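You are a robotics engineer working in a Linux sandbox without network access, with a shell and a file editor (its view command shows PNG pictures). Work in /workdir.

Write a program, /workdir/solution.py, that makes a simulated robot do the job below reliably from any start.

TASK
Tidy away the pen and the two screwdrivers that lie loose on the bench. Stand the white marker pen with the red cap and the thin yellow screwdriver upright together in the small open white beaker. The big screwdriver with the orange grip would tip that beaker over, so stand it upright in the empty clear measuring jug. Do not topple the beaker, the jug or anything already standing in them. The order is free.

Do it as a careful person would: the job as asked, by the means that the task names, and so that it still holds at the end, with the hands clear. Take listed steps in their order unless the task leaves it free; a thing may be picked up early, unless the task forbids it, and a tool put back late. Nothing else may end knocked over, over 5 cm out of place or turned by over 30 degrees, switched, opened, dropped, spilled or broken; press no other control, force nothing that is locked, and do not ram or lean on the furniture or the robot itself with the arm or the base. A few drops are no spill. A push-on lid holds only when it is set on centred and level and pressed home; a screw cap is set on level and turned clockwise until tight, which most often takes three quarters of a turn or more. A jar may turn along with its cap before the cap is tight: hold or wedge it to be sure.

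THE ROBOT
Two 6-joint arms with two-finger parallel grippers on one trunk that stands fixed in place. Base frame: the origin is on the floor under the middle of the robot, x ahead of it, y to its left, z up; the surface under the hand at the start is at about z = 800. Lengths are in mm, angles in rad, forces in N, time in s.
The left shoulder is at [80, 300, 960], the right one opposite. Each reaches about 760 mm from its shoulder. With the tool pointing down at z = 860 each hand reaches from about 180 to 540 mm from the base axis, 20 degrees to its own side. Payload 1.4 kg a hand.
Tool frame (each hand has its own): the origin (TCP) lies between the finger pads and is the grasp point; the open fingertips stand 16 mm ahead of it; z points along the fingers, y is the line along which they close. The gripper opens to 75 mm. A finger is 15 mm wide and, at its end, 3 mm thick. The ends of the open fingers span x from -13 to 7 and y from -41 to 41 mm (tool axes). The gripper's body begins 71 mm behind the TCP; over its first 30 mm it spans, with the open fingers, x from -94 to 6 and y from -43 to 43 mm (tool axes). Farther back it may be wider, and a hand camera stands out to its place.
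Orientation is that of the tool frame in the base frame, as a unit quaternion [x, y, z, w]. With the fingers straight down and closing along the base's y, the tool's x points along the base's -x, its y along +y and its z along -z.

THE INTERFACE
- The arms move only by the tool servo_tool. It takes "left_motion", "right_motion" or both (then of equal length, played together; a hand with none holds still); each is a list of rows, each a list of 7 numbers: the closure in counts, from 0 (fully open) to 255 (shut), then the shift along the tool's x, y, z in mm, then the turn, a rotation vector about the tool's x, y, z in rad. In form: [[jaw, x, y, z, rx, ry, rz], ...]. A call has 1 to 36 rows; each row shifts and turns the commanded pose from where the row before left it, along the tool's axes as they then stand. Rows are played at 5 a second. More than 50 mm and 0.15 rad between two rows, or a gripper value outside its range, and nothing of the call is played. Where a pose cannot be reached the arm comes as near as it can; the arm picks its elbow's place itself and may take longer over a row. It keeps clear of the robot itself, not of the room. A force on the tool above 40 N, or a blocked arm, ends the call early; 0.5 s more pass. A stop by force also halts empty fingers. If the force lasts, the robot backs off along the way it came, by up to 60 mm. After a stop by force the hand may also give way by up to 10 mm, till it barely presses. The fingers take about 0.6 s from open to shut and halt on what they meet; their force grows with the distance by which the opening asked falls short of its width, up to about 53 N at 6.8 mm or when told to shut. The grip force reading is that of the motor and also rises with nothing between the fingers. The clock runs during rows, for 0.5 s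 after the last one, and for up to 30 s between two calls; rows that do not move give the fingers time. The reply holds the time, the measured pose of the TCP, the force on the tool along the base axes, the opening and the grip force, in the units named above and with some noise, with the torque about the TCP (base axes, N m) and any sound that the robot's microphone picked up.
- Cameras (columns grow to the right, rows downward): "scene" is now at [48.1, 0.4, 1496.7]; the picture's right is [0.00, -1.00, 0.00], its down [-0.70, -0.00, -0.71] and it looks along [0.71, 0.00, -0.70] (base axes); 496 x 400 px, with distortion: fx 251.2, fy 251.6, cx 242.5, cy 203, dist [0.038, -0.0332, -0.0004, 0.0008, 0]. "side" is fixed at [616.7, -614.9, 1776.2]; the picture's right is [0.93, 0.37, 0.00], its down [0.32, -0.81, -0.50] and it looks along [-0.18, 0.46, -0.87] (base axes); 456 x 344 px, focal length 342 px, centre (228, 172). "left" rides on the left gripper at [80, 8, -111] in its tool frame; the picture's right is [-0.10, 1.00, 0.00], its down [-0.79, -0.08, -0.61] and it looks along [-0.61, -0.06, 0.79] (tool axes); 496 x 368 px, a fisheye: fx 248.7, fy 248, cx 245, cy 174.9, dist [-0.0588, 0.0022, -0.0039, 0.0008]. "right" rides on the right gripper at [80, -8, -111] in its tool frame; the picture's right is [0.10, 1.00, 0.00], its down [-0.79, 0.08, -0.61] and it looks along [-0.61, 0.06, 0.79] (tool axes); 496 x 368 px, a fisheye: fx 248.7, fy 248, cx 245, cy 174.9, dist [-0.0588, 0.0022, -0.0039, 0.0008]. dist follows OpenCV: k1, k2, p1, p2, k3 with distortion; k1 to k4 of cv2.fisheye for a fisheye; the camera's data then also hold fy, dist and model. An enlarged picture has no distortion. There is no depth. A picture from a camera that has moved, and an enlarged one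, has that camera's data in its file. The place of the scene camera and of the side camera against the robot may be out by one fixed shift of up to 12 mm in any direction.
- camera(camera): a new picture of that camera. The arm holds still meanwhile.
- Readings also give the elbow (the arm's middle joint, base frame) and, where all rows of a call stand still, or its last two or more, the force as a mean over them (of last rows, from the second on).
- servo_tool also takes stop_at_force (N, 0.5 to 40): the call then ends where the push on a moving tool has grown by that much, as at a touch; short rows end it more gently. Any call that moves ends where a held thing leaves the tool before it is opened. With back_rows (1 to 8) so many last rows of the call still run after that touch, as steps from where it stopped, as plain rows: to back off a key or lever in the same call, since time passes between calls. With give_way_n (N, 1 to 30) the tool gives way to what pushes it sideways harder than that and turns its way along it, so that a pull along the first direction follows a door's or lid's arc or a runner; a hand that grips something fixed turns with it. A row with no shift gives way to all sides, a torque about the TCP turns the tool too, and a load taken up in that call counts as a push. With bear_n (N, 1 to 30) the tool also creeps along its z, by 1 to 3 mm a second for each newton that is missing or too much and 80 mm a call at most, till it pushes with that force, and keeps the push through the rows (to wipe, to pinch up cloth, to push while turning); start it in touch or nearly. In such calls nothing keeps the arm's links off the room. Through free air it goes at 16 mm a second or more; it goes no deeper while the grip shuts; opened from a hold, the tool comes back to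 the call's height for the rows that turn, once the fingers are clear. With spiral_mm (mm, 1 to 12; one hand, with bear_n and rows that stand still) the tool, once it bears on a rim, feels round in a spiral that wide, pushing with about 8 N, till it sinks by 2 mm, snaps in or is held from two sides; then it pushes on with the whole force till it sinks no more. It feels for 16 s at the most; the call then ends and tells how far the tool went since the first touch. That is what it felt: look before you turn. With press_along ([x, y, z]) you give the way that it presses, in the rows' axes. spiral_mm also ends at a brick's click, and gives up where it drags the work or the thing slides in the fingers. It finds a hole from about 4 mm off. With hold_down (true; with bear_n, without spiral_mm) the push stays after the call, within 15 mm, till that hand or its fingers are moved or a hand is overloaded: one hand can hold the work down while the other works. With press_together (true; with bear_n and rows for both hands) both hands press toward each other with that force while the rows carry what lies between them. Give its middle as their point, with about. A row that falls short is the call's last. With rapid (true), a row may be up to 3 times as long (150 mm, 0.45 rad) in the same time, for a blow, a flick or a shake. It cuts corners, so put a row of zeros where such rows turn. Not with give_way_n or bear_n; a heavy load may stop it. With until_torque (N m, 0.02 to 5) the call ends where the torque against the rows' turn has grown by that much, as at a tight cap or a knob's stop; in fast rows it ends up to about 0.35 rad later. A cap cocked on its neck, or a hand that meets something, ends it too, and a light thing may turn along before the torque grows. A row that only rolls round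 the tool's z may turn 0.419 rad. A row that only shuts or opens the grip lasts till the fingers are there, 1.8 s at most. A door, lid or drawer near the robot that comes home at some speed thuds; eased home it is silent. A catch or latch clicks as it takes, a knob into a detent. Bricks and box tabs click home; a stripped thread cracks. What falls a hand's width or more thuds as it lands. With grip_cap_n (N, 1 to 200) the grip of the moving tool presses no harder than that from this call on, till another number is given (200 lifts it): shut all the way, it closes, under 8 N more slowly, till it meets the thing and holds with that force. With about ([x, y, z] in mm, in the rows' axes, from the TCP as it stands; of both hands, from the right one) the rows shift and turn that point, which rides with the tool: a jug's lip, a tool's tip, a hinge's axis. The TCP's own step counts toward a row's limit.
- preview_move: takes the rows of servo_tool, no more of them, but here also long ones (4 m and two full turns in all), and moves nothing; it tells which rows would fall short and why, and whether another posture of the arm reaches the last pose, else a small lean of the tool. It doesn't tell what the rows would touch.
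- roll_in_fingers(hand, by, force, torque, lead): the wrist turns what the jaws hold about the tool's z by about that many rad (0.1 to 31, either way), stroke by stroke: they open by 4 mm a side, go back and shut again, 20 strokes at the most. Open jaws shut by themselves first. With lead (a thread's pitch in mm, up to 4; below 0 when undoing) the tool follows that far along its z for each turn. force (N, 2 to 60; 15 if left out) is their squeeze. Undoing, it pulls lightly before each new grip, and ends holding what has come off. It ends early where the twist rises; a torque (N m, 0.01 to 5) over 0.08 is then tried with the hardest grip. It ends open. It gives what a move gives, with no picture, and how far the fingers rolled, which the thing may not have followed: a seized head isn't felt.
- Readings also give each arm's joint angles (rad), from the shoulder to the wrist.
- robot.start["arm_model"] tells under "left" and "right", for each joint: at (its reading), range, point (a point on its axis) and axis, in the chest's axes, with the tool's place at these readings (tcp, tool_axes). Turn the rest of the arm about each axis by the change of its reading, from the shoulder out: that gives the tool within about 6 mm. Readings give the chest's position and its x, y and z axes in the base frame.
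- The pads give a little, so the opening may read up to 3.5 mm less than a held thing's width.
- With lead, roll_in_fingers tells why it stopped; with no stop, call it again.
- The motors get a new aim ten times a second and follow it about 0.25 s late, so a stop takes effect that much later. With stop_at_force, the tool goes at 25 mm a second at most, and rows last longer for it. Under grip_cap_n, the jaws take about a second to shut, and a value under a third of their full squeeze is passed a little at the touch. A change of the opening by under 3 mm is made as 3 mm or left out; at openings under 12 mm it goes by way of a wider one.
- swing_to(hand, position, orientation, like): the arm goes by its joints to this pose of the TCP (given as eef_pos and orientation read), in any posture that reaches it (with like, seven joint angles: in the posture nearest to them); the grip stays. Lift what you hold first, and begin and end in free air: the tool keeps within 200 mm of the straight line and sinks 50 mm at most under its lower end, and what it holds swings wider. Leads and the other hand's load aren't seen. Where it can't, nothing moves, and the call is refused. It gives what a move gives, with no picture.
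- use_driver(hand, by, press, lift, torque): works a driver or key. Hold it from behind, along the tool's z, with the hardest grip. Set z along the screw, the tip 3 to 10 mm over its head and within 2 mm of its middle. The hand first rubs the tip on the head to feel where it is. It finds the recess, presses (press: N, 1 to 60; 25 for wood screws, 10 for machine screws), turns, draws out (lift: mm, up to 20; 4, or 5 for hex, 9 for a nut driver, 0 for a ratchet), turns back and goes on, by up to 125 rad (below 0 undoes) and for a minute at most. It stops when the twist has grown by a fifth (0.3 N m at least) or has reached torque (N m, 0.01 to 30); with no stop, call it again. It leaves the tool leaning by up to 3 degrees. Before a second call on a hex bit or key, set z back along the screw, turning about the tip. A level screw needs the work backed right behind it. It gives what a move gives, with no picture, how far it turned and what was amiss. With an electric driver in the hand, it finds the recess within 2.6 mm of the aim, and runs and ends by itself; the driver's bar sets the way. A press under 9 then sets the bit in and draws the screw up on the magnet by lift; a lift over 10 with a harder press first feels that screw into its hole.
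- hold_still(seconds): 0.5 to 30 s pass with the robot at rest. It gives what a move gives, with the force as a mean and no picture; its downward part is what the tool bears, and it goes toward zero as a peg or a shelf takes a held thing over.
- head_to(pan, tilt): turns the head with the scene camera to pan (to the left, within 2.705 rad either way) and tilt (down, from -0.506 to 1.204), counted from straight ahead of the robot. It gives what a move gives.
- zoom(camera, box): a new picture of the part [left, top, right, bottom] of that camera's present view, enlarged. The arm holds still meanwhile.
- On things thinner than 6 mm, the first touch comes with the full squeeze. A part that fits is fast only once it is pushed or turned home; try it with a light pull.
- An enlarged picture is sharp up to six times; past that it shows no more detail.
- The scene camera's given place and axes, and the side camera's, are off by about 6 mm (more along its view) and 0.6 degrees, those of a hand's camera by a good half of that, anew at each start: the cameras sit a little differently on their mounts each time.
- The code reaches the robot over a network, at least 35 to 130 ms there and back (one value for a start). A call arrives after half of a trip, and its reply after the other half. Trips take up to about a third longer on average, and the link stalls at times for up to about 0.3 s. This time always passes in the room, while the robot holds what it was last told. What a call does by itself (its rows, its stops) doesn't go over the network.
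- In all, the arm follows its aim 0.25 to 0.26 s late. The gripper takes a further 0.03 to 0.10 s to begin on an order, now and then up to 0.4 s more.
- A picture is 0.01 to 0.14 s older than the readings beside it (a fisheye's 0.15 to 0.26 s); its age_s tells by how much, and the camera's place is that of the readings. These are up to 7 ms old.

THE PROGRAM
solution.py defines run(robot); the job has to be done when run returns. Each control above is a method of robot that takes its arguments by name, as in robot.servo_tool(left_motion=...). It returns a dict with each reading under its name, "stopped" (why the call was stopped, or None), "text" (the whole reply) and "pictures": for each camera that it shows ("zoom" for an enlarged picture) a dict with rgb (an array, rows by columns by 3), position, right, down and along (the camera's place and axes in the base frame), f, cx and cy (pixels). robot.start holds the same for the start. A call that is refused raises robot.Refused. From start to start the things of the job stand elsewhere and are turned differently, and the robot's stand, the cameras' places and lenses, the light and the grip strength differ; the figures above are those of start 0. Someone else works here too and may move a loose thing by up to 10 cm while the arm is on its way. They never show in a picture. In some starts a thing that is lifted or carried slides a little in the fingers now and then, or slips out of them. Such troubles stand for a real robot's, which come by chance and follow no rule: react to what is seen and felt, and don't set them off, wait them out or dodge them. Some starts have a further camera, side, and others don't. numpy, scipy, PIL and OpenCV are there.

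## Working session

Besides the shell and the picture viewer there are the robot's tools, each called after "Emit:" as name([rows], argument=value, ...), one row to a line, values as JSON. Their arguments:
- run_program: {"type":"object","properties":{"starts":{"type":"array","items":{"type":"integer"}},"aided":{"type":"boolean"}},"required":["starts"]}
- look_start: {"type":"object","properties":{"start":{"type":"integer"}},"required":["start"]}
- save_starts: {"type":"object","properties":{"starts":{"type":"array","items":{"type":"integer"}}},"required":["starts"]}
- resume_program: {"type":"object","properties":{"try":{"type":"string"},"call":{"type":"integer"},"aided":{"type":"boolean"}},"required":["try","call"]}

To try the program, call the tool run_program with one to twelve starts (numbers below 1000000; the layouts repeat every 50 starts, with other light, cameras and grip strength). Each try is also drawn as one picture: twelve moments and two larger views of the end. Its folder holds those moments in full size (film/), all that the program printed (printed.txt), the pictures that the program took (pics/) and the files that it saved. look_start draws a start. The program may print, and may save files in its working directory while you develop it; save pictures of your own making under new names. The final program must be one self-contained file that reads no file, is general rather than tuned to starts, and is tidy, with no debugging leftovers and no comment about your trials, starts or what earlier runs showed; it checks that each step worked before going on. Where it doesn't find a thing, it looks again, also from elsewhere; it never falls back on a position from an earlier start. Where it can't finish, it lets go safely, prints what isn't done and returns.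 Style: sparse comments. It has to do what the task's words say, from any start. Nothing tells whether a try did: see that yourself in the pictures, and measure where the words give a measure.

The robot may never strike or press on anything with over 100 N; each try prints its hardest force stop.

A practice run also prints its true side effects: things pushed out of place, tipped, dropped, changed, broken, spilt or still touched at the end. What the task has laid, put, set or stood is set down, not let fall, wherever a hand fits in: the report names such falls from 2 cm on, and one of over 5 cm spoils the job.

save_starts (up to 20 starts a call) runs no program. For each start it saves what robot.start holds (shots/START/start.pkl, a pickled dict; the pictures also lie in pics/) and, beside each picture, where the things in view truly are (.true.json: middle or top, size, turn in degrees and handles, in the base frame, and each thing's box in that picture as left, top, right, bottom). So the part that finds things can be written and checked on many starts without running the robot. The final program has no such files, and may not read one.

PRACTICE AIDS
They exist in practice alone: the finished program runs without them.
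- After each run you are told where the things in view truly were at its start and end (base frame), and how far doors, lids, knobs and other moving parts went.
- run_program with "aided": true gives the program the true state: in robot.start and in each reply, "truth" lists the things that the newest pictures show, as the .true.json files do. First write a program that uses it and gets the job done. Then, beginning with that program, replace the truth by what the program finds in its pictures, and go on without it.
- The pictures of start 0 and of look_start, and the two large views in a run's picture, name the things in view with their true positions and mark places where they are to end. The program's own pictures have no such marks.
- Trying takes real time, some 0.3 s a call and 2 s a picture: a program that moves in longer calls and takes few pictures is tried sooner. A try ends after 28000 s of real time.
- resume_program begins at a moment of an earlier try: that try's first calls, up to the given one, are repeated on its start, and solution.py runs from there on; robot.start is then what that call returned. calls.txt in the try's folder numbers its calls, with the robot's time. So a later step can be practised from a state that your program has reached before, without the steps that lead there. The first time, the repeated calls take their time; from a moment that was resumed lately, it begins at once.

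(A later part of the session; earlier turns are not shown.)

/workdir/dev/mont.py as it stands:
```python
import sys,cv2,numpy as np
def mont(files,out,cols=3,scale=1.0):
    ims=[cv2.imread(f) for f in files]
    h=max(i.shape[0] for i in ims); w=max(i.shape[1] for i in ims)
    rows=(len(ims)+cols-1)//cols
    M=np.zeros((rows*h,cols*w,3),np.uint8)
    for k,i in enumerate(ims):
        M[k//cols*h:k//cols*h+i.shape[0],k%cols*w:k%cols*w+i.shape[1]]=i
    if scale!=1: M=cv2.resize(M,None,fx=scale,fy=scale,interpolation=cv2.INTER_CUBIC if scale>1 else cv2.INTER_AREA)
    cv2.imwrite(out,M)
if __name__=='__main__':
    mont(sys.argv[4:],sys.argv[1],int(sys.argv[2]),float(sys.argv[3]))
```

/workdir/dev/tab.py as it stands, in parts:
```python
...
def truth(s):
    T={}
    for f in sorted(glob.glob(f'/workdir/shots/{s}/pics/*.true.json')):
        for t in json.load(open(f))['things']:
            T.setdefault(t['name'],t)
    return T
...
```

View /workdir/dev/m1.png

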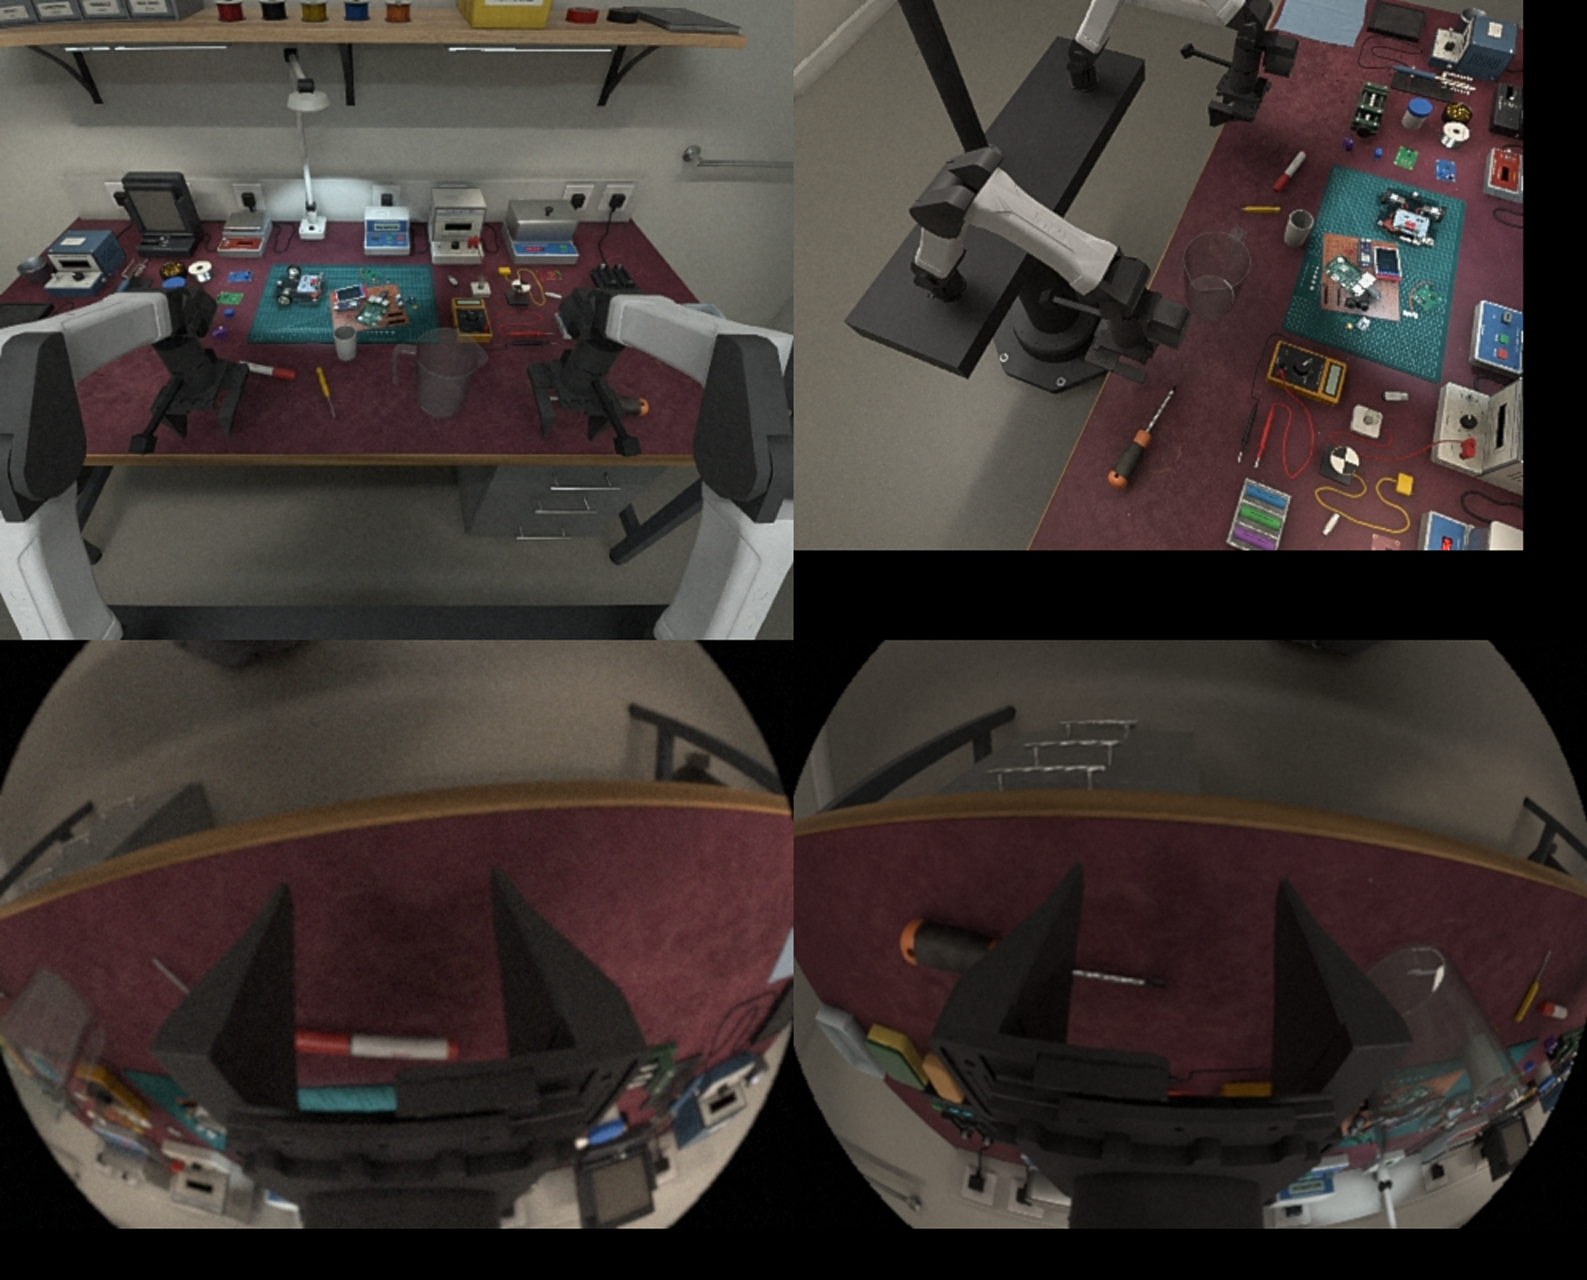

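View /workdir/dev/m2.png

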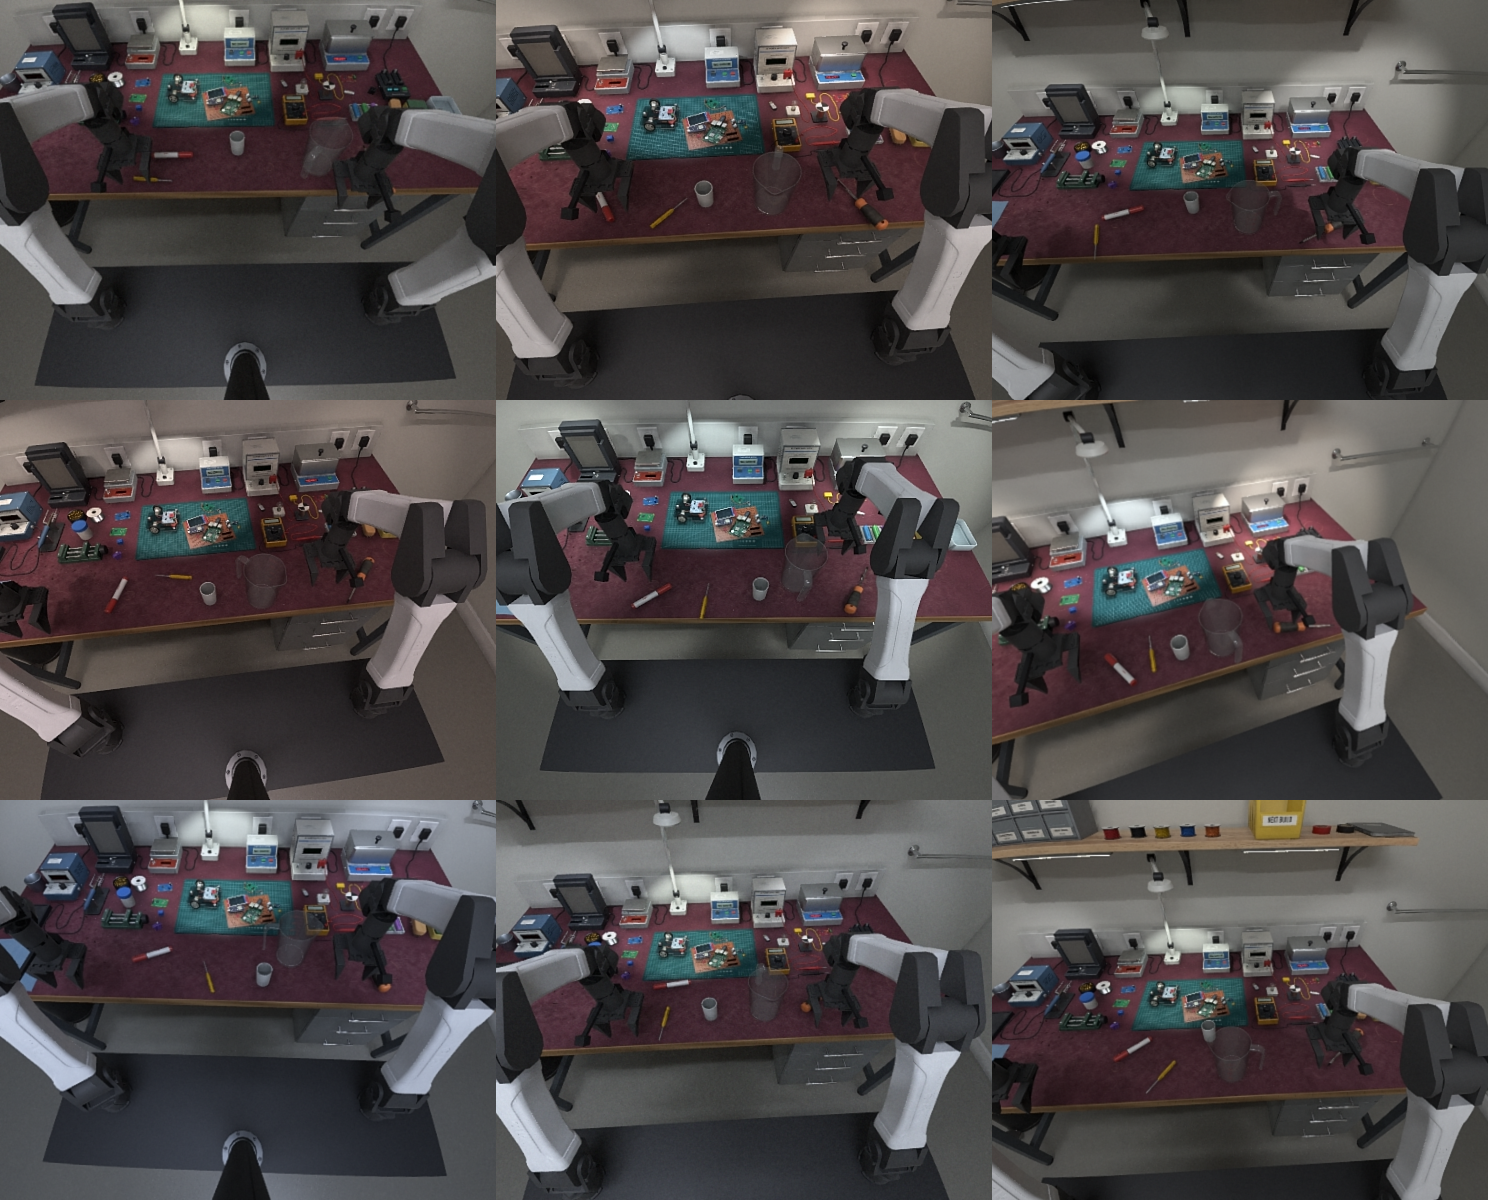

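```bash
cd /workdir; cat > solution.py <<'E'
import numpy as np, cv2, pickle, time
from scipy.spatial.transform import Rotation as Rot
def proj(p,X):
    R=np.array([p['right'],p['down'],p['along']]); c=(np.atleast_2d(X)-p['position'])@R.T
    return np.c_[p['cx']+p['f']*c[:,0]/c[:,2],p['cy']+p['f']*c[:,1]/c[:,2]]
def show(r):
    print({k:v for k,v in r.items() if k not in('pictures','text','truth','arm_model')}, list(r.get('pictures',{})))
def run(robot):
    log=[]
    s=robot.start
    print(type(s['truth']), s['truth'][:2] if isinstance(s['truth'],list) else s['truth'].keys())
    rows=[[0,0,0,-30,0,0,0]]*5
    r=robot.servo_tool(left_motion=rows,right_motion=rows); show(r); print(r['text']); log.append(r)
    r=robot.hold_still(seconds=1); show(r)
    r=robot.servo_tool(left_motion=[[0,0,0,0,0,0,0]],right_motion=[[0,0,0,0,0,0,0]]); show(r)
    r=robot.servo_tool(left_motion=[[0,0,0,0,0,0,0]],right_motion=[[0,0,0,0,0,0,0]]); show(r)
    for h,sg in(('left',1),('right',-1)):
        a=sg*1.1
        q=(Rot.from_rotvec([0,0,a])*Rot.from_quat([0,1,0,0])).as_quat()
        r=robot.swing_to(hand=h,position=[60+280*np.cos(a),sg*300+280*np.sin(a),1020],orientation=list(q)); show(r); print(r['text'])
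    r=robot.head_to(pan=0.0,tilt=1.0); show(r)
    r=robot.camera(camera='scene'); log.append(r); p=r['pictures']['scene']; show(r)
    T={t['name']:t for t in r['truth']}
    for n in ['marker pen','precision driver','cross screwdriver','concentrate beaker','measuring jug']:
        u,v=proj(p,np.array(T[n]['centre']))[0]
        r=robot.zoom(camera='scene',box=[int(u-41),int(v-33),int(u+42),int(v+34)]); log.append(r)
        print(n,{k:(v if k!='rgb' else v.shape) for k,v in r['pictures']['zoom'].items()}, r['text'])
    r=robot.zoom(camera='scene',box=[100,100,400,250]); log.append(r)
    print({k:(v if k!='rgb' else v.shape) for k,v in r['pictures']['zoom'].items()}, r['text'])
    r=robot.servo_tool(left_motion=[[200,0,0,0,0,0,0]]*3,right_motion=[[255,0,0,0,0,0,0]]*3); show(r)
    r=robot.camera(camera='left'); log.append(r)
    r=robot.camera(camera='right'); log.append(r)
    r=robot.zoom(camera='left',box=[120,60,370,290]); log.append(r)
    print({k:(v if k!='rgb' else v.shape) for k,v in r['pictures']['zoom'].items()}, r['text'])
    pickle.dump(log,open('log.pkl','wb'))
E
```

```text
(no output)
```

Emit:
run_program(starts=[0], aided=true)

```text
start 0: the program ran to its end; ended at 11 s after 18 calls; force stops 0; side effects: none; picture: runs/003_start0/film.png
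truly, at the start (base frame, mm): marker pen middle [589.0, 260.0, 809.0], turned -103.0 degrees; concentrate beaker middle [645.0, 91.0, 834.0], turned -92.0 degrees; precision driver middle [536.0, 125.0, 805.0], turned -159.0 degrees; cross screwdriver middle [509.0, -405.0, 815.0], turned 81.0 degrees; measuring jug middle [528.0, -94.0, 872.0], turned 78.0 degrees; meter probe middle [672.0, -338.0, 805.0], turned -90.0 degrees; probe lead middle [672.0, -195.0, 815.0]; meter probe middle [702.0, -338.0, 805.0], turned -90.0 degrees; servo motor middle [695.0, 385.0, 813.0], turned -55.0 degrees; multimeter dial middle [727.0, -200.0, 839.0], turned to 0.0 degrees (shut 0.0, open 120.0); probe lead middle [743.0, -299.0, 809.0]; vice screw middle [720.0, 451.0, 822.0], turned to 0.0 degrees (shut 0.0, open 1800.0); lithium cell middle [730.0, -430.0, 812.0], turned -90.0 degrees; multimeter middle [739.0, -200.0, 820.0], turned -90.0 degrees; lithium cell middle [730.0, -464.0, 812.0], turned -90.0 degrees; cell tray middle [730.0, -465.0, 805.0], turned -90.0 degrees
truly, at the end (base frame, mm): marker pen middle [589.0, 260.0, 809.0], turned -103.0 degrees; concentrate beaker middle [645.0, 91.0, 834.0], turned -92.0 degrees; precision driver middle [536.0, 125.0, 805.0], turned -159.0 degrees; cross screwdriver middle [509.0, -405.0, 815.0], turned 81.0 degrees; measuring jug middle [528.0, -94.0, 872.0], turned 78.0 degrees
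truly, parts that move: multimeter dial turns from 0 (shut) to 120 (open) degrees: 0 at the start, 0 to 0 on the way, 0 at the end; vice screw turns from 0 (shut) to 1800 (open) degrees: 0 at the start, 0 to 0 on the way, 0 at the end; vice jaw slides from 0 (shut) to 30 (open) mm: 0 at the start, 0 to 0 on the way, 0 at the end
e-01]), 'along': array([ 5.392e-01,  1.000e-04, -8.422e-01]), 'f': 1487.4, 'cx': -485.3, 'cy': 276.4, 'age_s': 0.027, 'rgb': (394, 496, 3)} 5.92 times; it has an f, cx and cy of its own
concentrate beaker {'position': array([  33.2,   -0. , 1477.6]), 'right': array([ 2.e-04, -1.e+00,  0.e+00]), 'down': array([-8.422e-01, -2.000e-04, -5.392e-01]), 'along': array([ 5.392e-01,  1.000e-04, -8.422e-01]), 'f': 1487.4, 'cx': 401.3, 'cy': 482.6, 'age_s': 0.031, 'rgb': (394, 496, 3)} 5.92 times; it has an f, cx and cy of its own
measuring jug {'position': array([  33.2,   -0. , 1477.6]), 'right': array([ 2.e-04, -1.e+00,  0.e+00]), 'down': array([-8.422e-01, -2.000e-04, -5.392e-01]), 'along': array([ 5.392e-01,  1.000e-04, -8.422e-01]), 'f': 1483.6, 'cx': 71.4, 'cy': 370.5, 'age_s': 0.034, 'rgb': (394, 496, 3)} 5.91 times; it has an f, cx and cy of its own
{'position': array([  33.2,   -0. , 1477.6]), 'right': array([ 2.e-04, -1.e+00,  0.e+00]), 'down': array([-8.422e-01, -2.000e-04, -5.392e-01]), 'along': array([ 5.392e-01,  1.000e-04, -8.422e-01]), 'f': 419.3, 'cx': 236.0, 'cy': 243.3, 'age_s': 0.027, 'rgb': (394, 496, 3)} 1.67 times; it has an f, cx and cy of its own
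{'stopped': None, 'time': 10.8, 'left_eef_pos': [188.5, 552.2, 1018.1], 'left_orientation': [-0.523, 0.852, 0.002, 0.0], 'left_force': [1.1, 2.5, 1.1], 'left_mean force': [1.38, 3.14, 1.19], 'left_wrist_torque': [0.05, 0.0, -0.02], 'left_width': 16.0, 'left_grip_force': 0.0, 'left_joint angles': [-1.098, 0.22, 0.0, 1.429, 1.491, 1.574, 0.003], 'left_elbow': [94.9, 369.0, 1218.1], 'right_eef_pos': [187.4, -551.1, 1017.8], 'right_orientation': [0.523, 0.852, 0.0, -0.002], 'right_force': [1.2, -2.6, 1.4], 'right_mean force': [1.6, -3.0, 1.32], 'right_wrist_torque': [-0.01, 0.06, -0.01], 'right_width': 0.0, 'right_grip_force': 38.2, 'right_joint angles': [-1.1, 0.218, 0.0, 1.431, 1.494, 1.573, 0.002], 'right_elbow': [94.9, -369.0, 1217.9], "left joints allow a turn about the tool's z of": [2.094, -2.094], "right joints allow a turn about the tool's z of": [2.094, -2.094], 'chest position': [-0.1, 0.0, 960.1], 'chest axes': [[1.0, 0.0, 0.0], [0.0, 1.0, 0.0], [0.0, 0.0, 1.0]], 'head pan, tilt': [0.0, 1.002]} []
{'position': array([ 144.6,  483.9, 1128.4]), 'right': array([-0.8432,  0.5376,  0.0029]), 'down': array([0.4256, 0.6643, 0.6145]), 'along': array([ 0.3284,  0.5194, -0.7889]), 'f': 397.0, 'cx': 247.8, 'cy': 247.6, 'age_s': 0.221, 'rgb': (496, 496, 3)} 1.60 times; it has an f, cx and cy of its own
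```

```bash
cd /workdir; ls -R runs/003_start0 | head -60; cat runs/003_start0/calls.txt | cut -c1-200; head -c 9000 runs/003_start0/printed.txt
```

```text
runs/003_start0:
calls.txt
film
film.png
log.pkl
pics
printed.txt
solution.py

runs/003_start0/film:
00_0s.png
01_0s.png
02_6s.png
03_6s.png
04_6s.png
05_6s.png
06_9s.png
07_9s.png
08_9s.png
09_9s.png
10_11s.png
11_11s.png

runs/003_start0/pics:
000_left.json
000_left.png
000_right.json
000_right.png
000_scene.json
000_scene.png
000_side.json
000_side.png
009_scene.json
009_scene.png
010_zoom.json
010_zoom.png
011_zoom.json
011_zoom.png
012_zoom.json
012_zoom.png
013_zoom.json
013_zoom.png
014_zoom.json
014_zoom.png
015_zoom.json
015_zoom.png
017_left.json
017_left.png
018_right.json
018_right.png
019_zoom.json
019_zoom.png
1 1.6 s servo_tool
2 3.1 s hold_still
3 3.9 s servo_tool
4 4.7 s servo_tool
5 6.1 s swing_to
6 7.6 s swing_to
7 8.8 s head_to
8 8.9 s camera
9 8.9 s zoom
10 9.0 s zoom
11 9.1 s zoom
12 9.2 s zoom
13 9.2 s zoom
14 9.3 s zoom
15 10.8 s servo_tool
16 10.9 s camera
17 11.0 s camera
18 11.0 s zoom
<class 'list'> [{'name': 'marker pen', 'centre': [589.0, 260.0, 809.0], 'size': [135.0, 20.0, 18.0], 'yaw': -103.0, 'tilt': 0, 'foot_top_z': [800.0, 818.0]}, {'name': 'concentrate beaker', 'centre': [645.0, 91.0, 834.0], 'size': [48.0, 47.0, 68.0], 'yaw': -92.0, 'tilt': 0, 'foot_top_z': [800.0, 868.0]}]
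{'stopped': None, 'time': 1.6, 'left_eef_pos': [398.3, 302.4, 1011.1], 'left_orientation': [0.0, 1.0, 0.003, 0.009], 'left_force': [-1.3, -0.8, -0.2], 'left_wrist_torque': [-0.01, -0.06, -0.02], 'left_width': 74.9, 'left_grip_force': 0.0, 'left_joint angles': [-0.003, 0.436, 0.0, 1.164, 1.525, 1.578, -0.003], 'left_elbow': [191.9, 300.0, 1199.1], 'left hand out of reach, approached as far as the arm can': 'row 5 (row 5: joint 4 at its end (1 is at the shoulder); short by 26.0 mm and 0.0 rad)', 'right_eef_pos': [397.6, -303.0, 1007.3], 'right_orientation': [0.0, 1.0, -0.003, 0.001], 'right_force': [-1.3, -0.3, -1.3], 'right_wrist_torque': [0.0, -0.05, -0.02], 'right_width': 74.9, 'right_grip_force': 0.2, 'right_joint angles': [-0.005, 0.447, 0.0, 1.168, 1.527, 1.578, -0.005], 'right_elbow': [194.0, -301.1, 1198.0], 'right hand out of reach, approached as far as the arm can': 'row 5 (row 5: joint 4 at its end (1 is at the shoulder); short by 25.0 mm and 0.0 rad)', "left joints allow a turn about the tool's z of": [2.094, -2.094], "right joints allow a turn about the tool's z of": [2.094, -2.094], 'chest position': [-0.1, 0.0, 960.1], 'chest axes': [[1.0, 0.0, 0.0], [0.0, 1.0, 0.0], [0.0, 0.0, 1.0]], 'head pan, tilt': [0.005, 0.782]} []
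time: 1.6
left_eef_pos: [398.3, 302.4, 1011.1]
left_orientation: [0.0, 1.0, 0.003, 0.009]
left_force: [-1.3, -0.8, -0.2]
left_wrist_torque: [-0.01, -0.06, -0.02]
left_width: 74.9
left_grip_force: 0.0
left_joint angles: [-0.003, 0.436, 0.0, 1.164, 1.525, 1.578, -0.003]
left_elbow: [191.9, 300.0, 1199.1]
left hand out of reach, approached as far as the arm can: row 5 (row 5: joint 4 at its end (1 is at the shoulder); short by 26.0 mm and 0.0 rad)
right_eef_pos: [397.6, -303.0, 1007.3]
right_orientation: [0.0, 1.0, -0.003, 0.001]
right_force: [-1.3, -0.3, -1.3]
right_wrist_torque: [0.0, -0.05, -0.02]
right_width: 74.9
right_grip_force: 0.2
right_joint angles: [-0.005, 0.447, 0.0, 1.168, 1.527, 1.578, -0.005]
right_elbow: [194.0, -301.1, 1198.0]
right hand out of reach, approached as far as the arm can: row 5 (row 5: joint 4 at its end (1 is at the shoulder); short by 25.0 mm and 0.0 rad)
left joints allow a turn about the tool's z of: [2.094, -2.094]
right joints allow a turn about the tool's z of: [2.094, -2.094]
chest position: [-0.1, 0.0, 960.1]
chest axes: [[1.0, 0.0, 0.0], [0.0, 1.0, 0.0], [0.0, 0.0, 1.0]]
head pan, tilt: [0.005, 0.782]
{'stopped': None, 'time': 3.1, 'left_eef_pos': [398.2, 302.4, 1011.1], 'left_orientation': [0.0, 1.0, 0.003, 0.009], 'left_force': [-1.5, 0.1, -1.0], 'left_mean force': [-1.31, 0.57, -0.35], 'left_wrist_torque': [0.01, -0.01, 0.0], 'left_width': 74.9, 'left_grip_force': 0.1, 'left_joint angles': [-0.003, 0.436, 0.0, 1.164, 1.525, 1.578, -0.003], 'left_elbow': [191.9, 300.0, 1199.1], 'right_eef_pos': [397.7, -303.0, 1007.3], 'right_orientation': [0.0, 1.0, -0.003, 0.001], 'right_force': [-0.9, 0.1, -0.8], 'right_mean force': [-1.7, -0.06, -1.45], 'right_wrist_torque': [0.01, -0.05, 0.0], 'right_width': 74.9, 'right_grip_force': 0.1, 'right_joint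 angles': [-0.005, 0.447, 0.0, 1.166, 1.527, 1.578, -0.005], 'right_elbow': [194.0, -301.1, 1198.0], 'chest position': [-0.1, 0.0, 960.1], 'chest axes': [[1.0, 0.0, 0.0], [0.0, 1.0, 0.0], [0.0, 0.0, 1.0]], 'head pan, tilt': [0.005, 0.782]} []
{'stopped': None, 'time': 3.9, 'left_eef_pos': [398.2, 302.4, 1011.1], 'left_orientation': [0.0, 1.0, 0.003, 0.009], 'left_force': [-1.5, 1.1, -0.9], 'left_mean force': [-1.02, 0.51, -0.46], 'left_wrist_torque': [-0.01, -0.01, -0.02], 'left_width': 74.9, 'left_grip_force': 0.1, 'left_joint angles': [-0.003, 0.436, 0.0, 1.164, 1.525, 1.578, -0.003], 'left_elbow': [191.9, 300.0, 1199.1], 'right_eef_pos': [397.7, -303.0, 1007.4], 'right_orientation': [0.0, 1.0, -0.003, 0.001], 'right_force': [-1.2, -0.9, -1.3], 'right_mean force': [-1.64, 0.12, -1.61], 'right_wrist_torque': [-0.02, -0.02, 0.0], 'right_width': 74.9, 'right_grip_force': 0.1, 'right_joint angles': [-0.005, 0.447, 0.0, 1.166, 1.527, 1.578, -0.005], 'right_elbow': [194.0, -301.1, 1198.0], "left joints allow a turn about the tool's z of": [2.094, -2.094], "right joints allow a turn about the tool's z of": [2.094, -2.094], 'chest position': [-0.1, 0.0, 960.1], 'chest axes': [[1.0, 0.0, 0.0], [0.0, 1.0, 0.0], [0.0, 0.0, 1.0]], 'head pan, tilt': [0.005, 0.782]} []
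{'stopped': None, 'time': 4.7, 'left_eef_pos': [398.2, 302.4, 1011.1], 'left_orientation': [0.0, 1.0, 0.003, 0.009], 'left_force': [-1.0, 0.5, 0.0], 'left_mean force': [-0.98, 0.49, -0.07], 'left_wrist_torque': [-0.03, -0.03, -0.02], 'left_width': 74.9, 'left_grip_force': 0.1, 'left_joint angles': [-0.003, 0.436, 0.0, 1.164, 1.525, 1.578, -0.003], 'left_elbow': [191.9, 300.0, 1199.1], 'right_eef_pos': [397.7, -303.0, 1007.4], 'right_orientation': [0.0, 1.0, -0.003, 0.001], 'right_force': [-1.3, 0.2, -1.1], 'right_mean force': [-1.49, -0.13, -1.31], 'right_wrist_torque': [0.07, -0.08, 0.03], 'right_width': 74.9, 'right_grip_force': 0.0, 'right_joint angles': [-0.005, 0.447, 0.0, 1.166, 1.527, 1.578, -0.005], 'right_elbow': [194.0, -301.1, 1198.0], "left joints allow a turn about the tool's z of": [2.094, -2.094], "right joints allow a turn about the tool's z of": [2.094, -2.094], 'chest position': [-0.1, 0.0, 960.1], 'chest axes': [[1.0, 0.0, 0.0], [0.0, 1.0, 0.0], [0.0, 0.0, 1.0]], 'head pan, tilt': [0.005, 0.782]} []
{'stopped': None, 'time': 6.1, 'left_eef_pos': [188.7, 553.5, 1017.9], 'left_orientation': [-0.524, 0.852, 0.002, 0.002], 'left_force': [2.9, 4.3, 2.2], 'left_wrist_torque': [0.1, 0.03, 0.04], 'left_width': 74.9, 'left_grip_force': 0.0, 'left_joint angles': [-1.1, 0.222, 0.0, 1.428, 1.487, 1.573, 0.002], 'left_elbow': [94.9, 369.0, 1218.1], 'right_eef_pos': [397.6, -303.0, 1007.5], 'right_orientation': [0.0, 1.0, -0.003, 0.001], 'right_force': [-1.2, -0.2, -0.7], 'right_wrist_torque': [0.0, -0.03, 0.02], 'right_width': 74.9, 'right_grip_force': 0.1, 'right_joint angles': [-0.005, 0.447, 0.0, 1.166, 1.527, 1.578, -0.005], 'right_elbow': [194.0, -301.1, 1198.0], 'chest position': [-0.1, 0.0, 960.1], 'chest axes': [[1.0, 0.0002, 0.0], [-0.0002, 1.0, 0.0], [0.0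, 0.0, 1.0]], 'head pan, tilt': [0.005, 0.782]} []
time: 6.1
left_eef_pos: [188.7, 553.5, 1017.9]
left_orientation: [-0.524, 0.852, 0.002, 0.002]
left_force: [2.9, 4.3, 2.2]
left_wrist_torque: [0.1, 0.03, 0.04]
left_width: 74.9
left_grip_force: 0.0
left_joint angles: [-1.1, 0.222, 0.0, 1.428, 1.487, 1.573, 0.002]
left_elbow: [94.9, 369.0, 1218.1]
right_eef_pos: [397.6, -303.0, 1007.5]
right_orientation: [0.0, 1.0, -0.003, 0.001]
right_force: [-1.2, -0.2, -0.7]
right_wrist_torque: [0.0, -0.03, 0.02]
right_width: 74.9
right_grip_force: 0.1
right_joint angles: [-0.005, 0.447, 0.0, 1.166, 1.527, 1.578, -0.005]
right_elbow: [194.0, -301.1, 1198.0]
chest position: [-0.1, 0.0, 960.1]
chest axes: [[1.0, 0.0002, 0.0], [-0.0002, 1.0, 0.0], [0.0, 0.0, 1.0]]
head pan, tilt: [0.005, 0.782]
{'stopped': None, 'time': 7.6, 'left_eef_pos': [188.2, 552.7, 1018.0], 'left_orientation': [-0.524, 0.852, 0.001, 0.0], 'left_force': [1.6, 2.5, 1.5], 'left_wrist_torque': [0.07, 0.0, 0.02], 'left_width': 74.9, 'left_grip_force': 0.1, 'left_joint angles': [-1.101, 0.222, 0.0, 1.428, 1.491, 1.573, 0.003], 'left_elbow': [94.9, 369.0, 1218.1], 'right_eef_pos': [188.4, -552.9, 1018.5], 'right_orientation': [0.523, 0.853, -0.003, -0.001], 'right_force': [1.7, -3.2, 1.7], 'right_wrist_torque': [-0.08, 0.04, -0.05], 'right_width': 74.9, 'right_grip_force': 0.0, 'right_joint angles': [-1.098, 0.223, 0.0, 1.422, 1.494, 1.576, 0.002], 'right_elbow': [96.0, -369.9, 1217.1], 'chest position': [-0.1, 0.0, 960.1], 'chest axes': [[1.0, -0.0002, 0.0], [0.0002, 1.0, 0.0], [0.0, 0.0, 1.0]], 'head pan, tilt': [0.005, 0.782]} []
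time: 7.6
left_eef_pos: [188.2, 552.7, 1018.0]
left_orientation: [-0.524, 0.852, 0.001, 0.0]
left_force: [1.6, 2.5, 1.5]
left_wrist_torque: [0.07, 0.0, 0.02]
left_width: 74.9
left_grip_force: 0.1
left_joint angles: [-1.101, 0.222, 0.0, 1.428, 1.491, 1.573, 0.003]
left_elbow: [94.9, 369.0, 1218.1]
right_eef_pos: [188.4, -552.9, 1018.5]
right_orientation: [0.523, 0.853, -0.003, -0.001]
right_force: [1.7, -3.2, 1.7]
right_wrist_torque: [-0.08, 0.04, -0.05]
right_width: 74.9
right_grip_force: 0.0
right_joint angles: [-1.098, 0.223, 0.0, 1.422, 1.494, 1.576, 0.002]
right_elbow: [96.0, -369.9, 1217.1]
chest position: [-0.1, 0.0, 960.1]
chest axes: [[1.0, -0.0002, 0.0], [0.0002, 1.0, 0.0], [0.0, 0.0, 1.0]]
head pan, tilt: [0.005, 0.782]
{'stopped': None, 'time': 8.8, 'left_eef_pos': [188.1, 552.7, 1018.0], 'left_orientation': [-0.524, 0.852, 0.001, 0.0], 'left_force': [0.8, 2.5, 1.1], 'left_wrist_torque': [0.08, 0.03, 0.02], 'left_width'
```

```bash
cd /workdir; P=runs/003_start0/pics; python3 dev/mont.py dev/m1.png 3 1 $P/009_scene.png $P/01[0-5]_zoom.png $P/017_left.png $P/018_right.png
```

```text
(no output)
```

View /workdir/dev/m1.png

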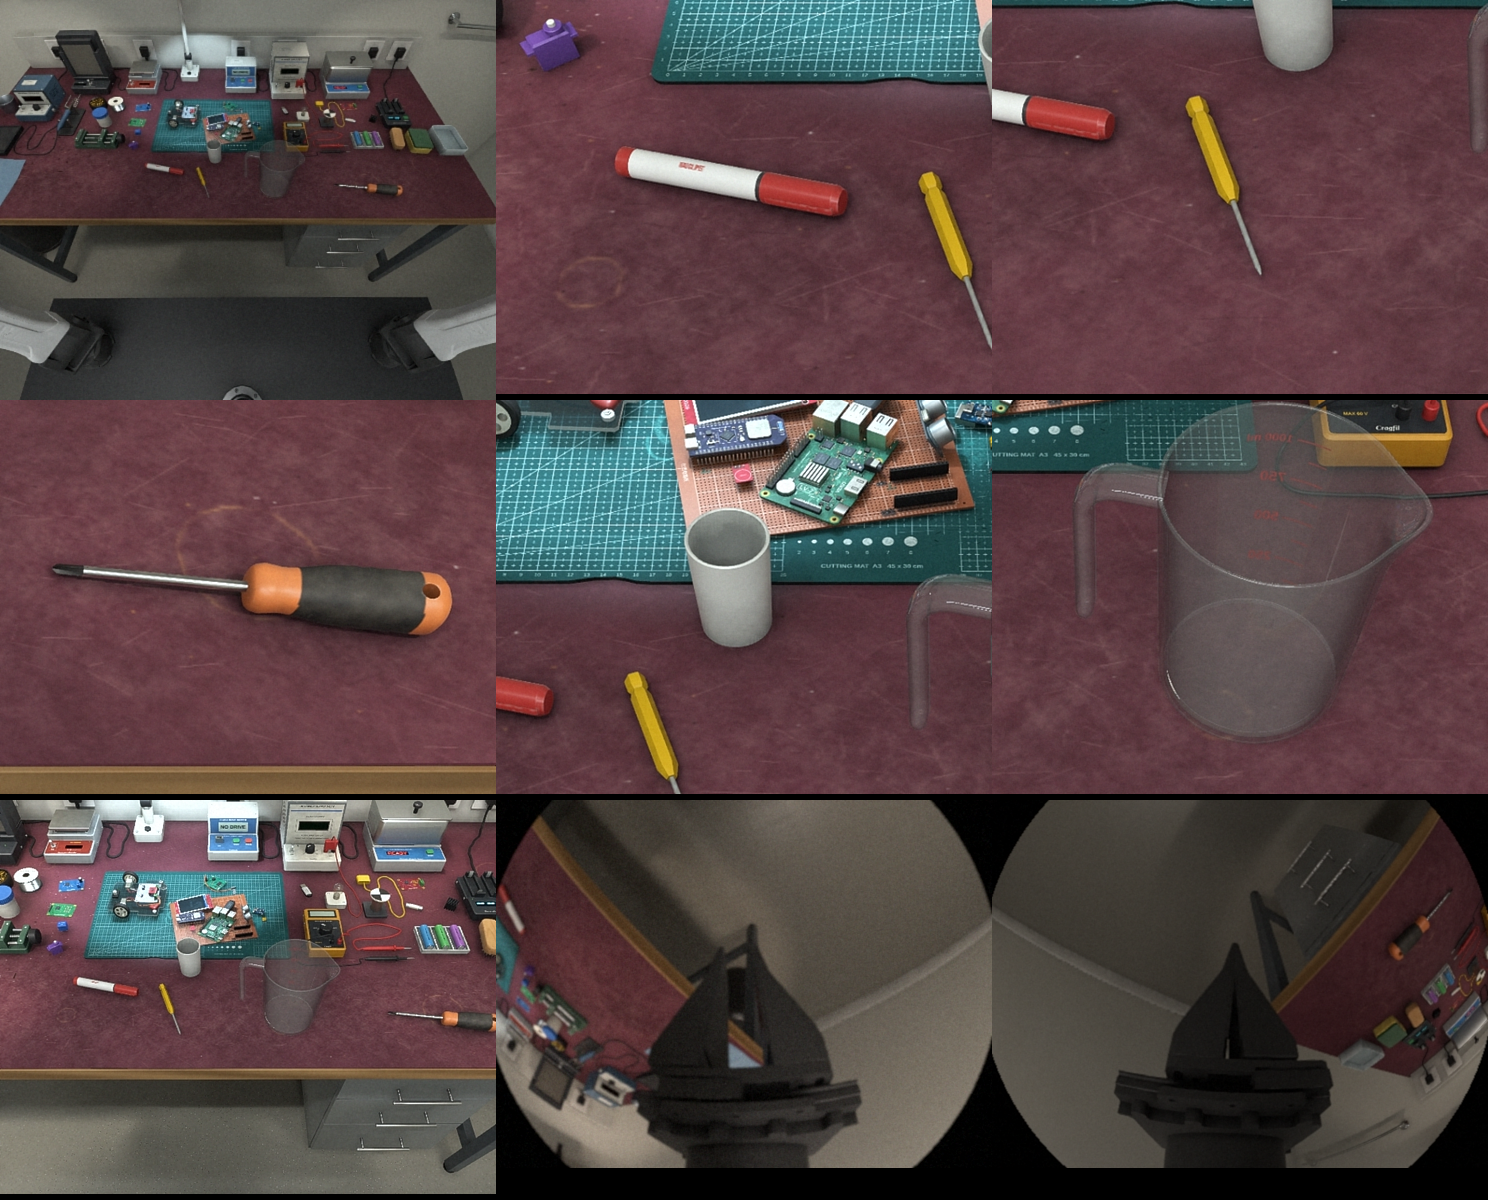

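```bash
cd /workdir; cat > dev/lib.py <<'E'
import numpy as np, cv2, pickle, time
from scipy.spatial.transform import Rotation as Rot
UP=np.array([0,0,1.])
SIDE={'left':1,'right':-1}
LO=np.array([-2.583,-1.536,0.035,-1.536,0.035,-2.059]); HI=np.array([3.019,2.059,3.054,1.536,3.107,2.059])
def unit(v): v=np.asarray(v,float); return v/np.linalg.norm(v,axis=-1,keepdims=True)
def fk(hand,q,links=False):
    th=-q[0]; e=np.array([np.cos(th),np.sin(th),0]); n=np.array([-e[1],e[0],0])
    ray=lambda a: np.sin(a)*e+np.cos(a)*UP
    S=np.array([60,300,960.])+20*e; E=S+264*ray(q[1]); J=E+252.3*ray(q[1]+q[2]-0.2402)
    psi=q[1]+q[2]+q[3]; u=ray(psi); v=ray(psi-np.pi/2); W=J+73.9*u
    tz=np.sin(q[4])*u-np.cos(q[4])*n
    tx=-v*np.cos(q[5])+np.cross(tz,v)*np.sin(q[5])
    R=np.c_[tx,np.cross(tz,tx),tz]; P=W+166.3*tz+44*tx
    M=np.diag([1.,SIDE[hand],1])
    if links: return np.array([S,E,J,W])@M
    return M@P,M@R@M
def ik(hand,P,R):
    M=np.diag([1.,SIDE[hand],1]); P=M@P; R=M@R@M
    tx,tz=R[:,0],R[:,2]; W=P-166.3*tz-44*tx-np.array([60,300,960.])
    th=np.arctan2(W[1],W[0]); e=np.array([np.cos(th),np.sin(th),0]); n=np.array([-e[1],e[0],0])
    q5=np.arccos(np.clip(-tz@n,-1,1)); psi=np.arctan2(tz@e,tz[2])%(2*np.pi)
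    r=W@e-20-73.9*np.sin(psi); h=W[2]-73.9*np.cos(psi); D=np.hypot(r,h)
    c=(D*D-264**2-252.3**2)/(2*264*252.3)
    if abs(c)>1: return None
    b=np.arccos(c); q2=np.arctan2(r,h)-np.arctan2(252.3*np.sin(b),264+252.3*np.cos(b)); q3=b+0.2402
    v=-np.cos(psi)*e+np.sin(psi)*UP
    q6=np.arctan2(tx@np.cross(tz,v),-tx@v)
    return np.array([-th,q2,q3,psi-q2-q3,q5,q6])
def margin(q):
    if q is None: return -9
    lo=LO.copy(); lo[2]=0.2402+0.2
    return min((q-lo).min(),(HI-q).min())
def grasp_R(d,a,beta):
    # d: horizontal unit direction to the lower end; a signed: object's lower end in tool = (sg*cos,0,sin)
    sg=np.sign(a); a=abs(a)
    down=Rot.from_rotvec(d*beta).apply(-UP)
    tz=np.sin(a)*d+np.cos(a)*down; tx=sg*(np.cos(a)*d-np.sin(a)*down)
    return np.c_[tx,np.cross(tz,tx),tz]
def place_R(az,a,d=-UP):
    sg=np.sign(a); a=abs(a); f=np.array([np.cos(az),np.sin(az),0]); f=unit(f-(f@d)*d)
    tz=np.sin(a)*d+np.cos(a)*f; tx=sg*(np.cos(a)*d-np.sin(a)*f)
    return np.c_[tx,np.cross(tz,tx),tz]
def pose(r,hand): return np.array(r[hand+'_eef_pos'],float),Rot.from_quat(r[hand+'_orientation']).as_matrix()
def joints(r,hand): return np.delete(np.array(r[hand+'_joint angles'],float),2)
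def camR(p): return np.array([p['right'],p['down'],p['along']],float)
def proj(p,X):
    X=np.asarray(X,float); c=(X.reshape(-1,3)-p['position'])@camR(p).T
    x,y=c[:,0]/c[:,2],c[:,1]/c[:,2]; d=p.get('dist')
    if p.get('model')=='fisheye':
        r=np.hypot(c[:,0],c[:,1])+1e-9; t=np.arctan2(r,c[:,2]); k=t*(1+d[0]*t**2+d[1]*t**4+d[2]*t**6+d[3]*t**8)/r
        x,y=c[:,0]*k,c[:,1]*k
    elif d is not None:
        r2=np.minimum(x*x+y*y,1.8); k=1+d[0]*r2+d[1]*r2*r2+d[4]*r2**3
        x,y=x*k+2*d[2]*x*y+d[3]*(r2+2*x*x),y*k+d[2]*(r2+2*y*y)+2*d[3]*x*y
    return np.c_[p['cx']+p['f']*x,p['cy']+p.get('fy',p['f'])*y].reshape(X.shape[:-1]+(2,))
E
cat > dev/feas.py <<'E'
import sys; sys.path.insert(0,'/workdir/dev')
from lib import *; from tab import truth
d=pickle.load(open('/workdir/shots/3/start.pkl','rb'))
for r in [d]+pickle.load(open('/workdir/runs/003_start0/log.pkl','rb'))[:1]:
  for h in SIDE:
    P,R=pose(r,h); q=joints(r,h); P2,R2=fk(h,q)
    print(h,np.round(P2-P,1),np.round(Rot.from_matrix(R2@R.T).as_rotvec(),4),np.round(ik(h,P,R)-q,3))
rng=np.random.default_rng(0)
for i in range(3):
    q=np.array([0,.5,1.5,.5,1.5,0])+rng.uniform(-.8,.8,6); m=d['arm_model']['right']
    P=np.array(m['tcp']); R=np.array(m['tool_axes']).T; qq=np.insert(q,2,0)
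    for j in range(6,-1,-1):
        Q=Rot.from_rotvec(np.array(m['axis'][j])*(qq[j]-m['at'][j])).as_matrix(); P=Q@(P-m['point'][j])+m['point'][j]; R=Q@R
    P2,R2=fk('right',q); print(np.round(P2-P-[0,0,960],1),np.abs(R-R2).max().round(4), np.abs(ik('right',P2,R2)-q).max().round(5))
rad=np.radians
for s in range(30):
    T=truth(s); out=f'{s:2d} '
    for n,hand,cont,off,zp in(('marker pen','left','concentrate beaker',30,905),('precision driver','left','concentrate beaker',35,905),('cross screwdriver','right','measuring jug',70,985)):
        t=T[n]; y=rad(t['yaw']); d0=np.array([np.cos(y),np.sin(y),0]); out+=' | '
        for a in (30,-30):
            best=None
            for dd in ([d0,-d0] if n=='marker pen' else [d0]):
                for b in (0,5,-5,10,-10,15,-15,20,-20,25,-25,30,-30):
                    R=grasp_R(dd,rad(a),rad(b)); P=np.array(t['centre'])-dd*off+[0,0,8]
                    if margin(ik(hand,P,R))>0.1 and margin(ik(hand,P+[0,0,60],R))>0.05:
                        if best is None or abs(b)<abs(best): best=b
                        break
            C=np.array(T[cont]['centre']); C[2]=zp
            azs=[az for az in range(-180,180,5) if min(margin(ik(hand,C+[0,0,k],place_R(rad(az),rad(a)))) for k in (0,85 if zp<950 else 160))>0.1]
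            out+=f"{'B' if a>0 else 'A'}:{str(best):4s} "+(f'[{min(azs):4d},{max(azs):4d}] ' if azs else '[---------] ') if n!='precision driver' else f"{'B' if a>0 else 'A'}:{str(best):4s} "
    print(out)
E
python3 dev/feas.py
```

```text
left [0.3 0.2 0.5] [ 0.001   0.0008 -0.002 ] [-0.001 -0.     0.002 -0.002 -0.001  0.001]
right [-0.1  0.2  0.3] [-0.0012  0.0014 -0.002 ] [-0.001 -0.001  0.002 -0.003 -0.001 -0.003]
left [-0.1 -0.1  0.2] [0.0013 0.0014 0.0001] [-0.001 -0.001  0.002 -0.002 -0.001 -0.001]
right [-0.1 -0.1 -0.3] [-0.0012  0.0024 -0.    ] [-0.    -0.002  0.001 -0.002 -0.001 -0.   ]
[-0.1  0.  -0. ] 0.0001 0.0
[0.2 0.1 0.1] 0.0001 0.0
[-0.1  0.   0.1] 0.0001 0.0
 0  | B:-5   [ -60,  25] A:-5   [---------]  | B:None A:None  | B:-10  [ -20,  65] A:-5   [---------] 
 1  | B:0    [ -85,  25] A:0    [---------]  | B:0    A:0     | B:None [ -45,  65] A:0    [ -50,  70] 
 2  | B:None [-105,  40] A:0    [-105,  45]  | B:None A:0     | B:None [ -30,  80] A:0    [ -35,  85] 
 3  | B:0    [ -80,  45] A:0    [ -85,  50]  | B:None A:None  | B:-25  [ -20,  70] A:None [---------] 
 4  | B:None [-105,  40] A:0    [-110,  40]  | B:-5   A:-5    | B:None [ -25,  85] A:None [ -30,  90] 
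 5  | B:0    [-120,  20] A:0    [-120,  25]  | B:None A:0     | B:None [ -40,  70] A:0    [ -45,  75] 
 6  | B:0    [-110,  35] A:0    [-110,  35]  | B:None A:0     | B:0    [ -30,  80] A:0    [ -35,  85] 
 7  | B:0    [-115,  25] A:0    [-115,  25]  | B:None A:0     | B:None [ -25,  65] A:0    [---------] 
 8  | B:15   [-100,  40] A:15   [-100,  45]  | B:None A:None  | B:-30  [ -25,  65] A:0    [---------] 
 9  | B:0    [ -80,  35] A:0    [ -90,  40]  | B:None A:None  | B:None [ -15,  90] A:None [ -25, -25] 
10  | B:0    [-105,  35] A:0    [-105,  40]  | B:0    A:0     | B:None [ -40,  75] A:0    [ -40,  80] 
11  | B:-5   [ -65,  15] A:-10  [---------]  | B:0    A:0     | B:None [ -35,  60] A:0    [---------] 
12  | B:-10  [ -90,  40] A:-10  [ -95,  40]  | B:None A:0     | B:0    [ -25,  65] A:0    [---------] 
13  | B:0    [ -85,  45] A:0    [ -90,  50]  | B:0    A:0     | B:0    [  -5,  65] A:0    [---------] 
14  | B:0    [ -85,  25] A:0    [  35,  35]  | B:None A:None  | B:-10  [ -35,  75] A:None [ -40,  80] 
15  | B:25   [ -90,  25] A:0    [ -95,  35]  | B:None A:None  | B:None [ -35,  70] A:None [---------] 
16  | B:0    [ -90,  45] A:0    [ -90,  50]  | B:None A:0     | B:-25  [ -30,  80] A:None [ -35,  85] 
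17  | B:0    [-100,  40] A:0    [-105,  45]  | B:10   A:None  | B:0    [ -25,  85] A:0    [ -30,  90] 
18  | B:None [-110,  40] A:0    [-115,  40]  | B:0    A:None  | B:None [ -40,  70] A:None [ -45,  75] 
19  | B:None [-100,  40] A:0    [-105,  45]  | B:None A:0     | B:0    [ -25,  80] A:0    [ -35,  85] 
20  | B:0    [ -95,  50] A:0    [ -95,  50]  | B:0    A:-5    | B:-10  [ -15,  75] A:None [---------] 
21  | B:None [-100,  40] A:0    [-100,  45]  | B:None A:0     | B:None [ -30,  75] A:0    [ -40,  80] 
22  | B:None [ -95,  40] A:0    [ -95,  45]  | B:0    A:0     | B:5    [ -15,  70] A:None [---------] 
23  | B:None [-105,  40] A:0    [-105,  45]  | B:None A:0     | B:None [ -30,  80] A:None [ -35,  85] 
24  | B:None [-105,  35] A:0    [-110,  40]  | B:0    A:0     | B:None [ -30,  80] A:None [ -35,  80] 
25  | B:10   [ -65,  25] A:5    [---------]  | B:None A:0     | B:None [ -20,  80] A:0    [ -30,  90] 
26  | B:0    [ -80,  30] A:0    [---------]  | B:None A:0     | B:-25  [ -20,  75] A:None [ -35, -35] 
27  | B:-10  [ -55,   0] A:-10  [---------]  | B:None A:0     | B:0    [ -15,  75] A:0    [ -30,  90] 
28  | B:None [ -90,  50] A:0    [ -90,  50]  | B:0    A:None  | B:None [ -25,  85] A:None [ -30,  90] 
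29  | B:0    [ -90,  55] A:0    [ -90,  60]  | B:0    A:0     | B:None [   5,  60] A:None [---------] 
```

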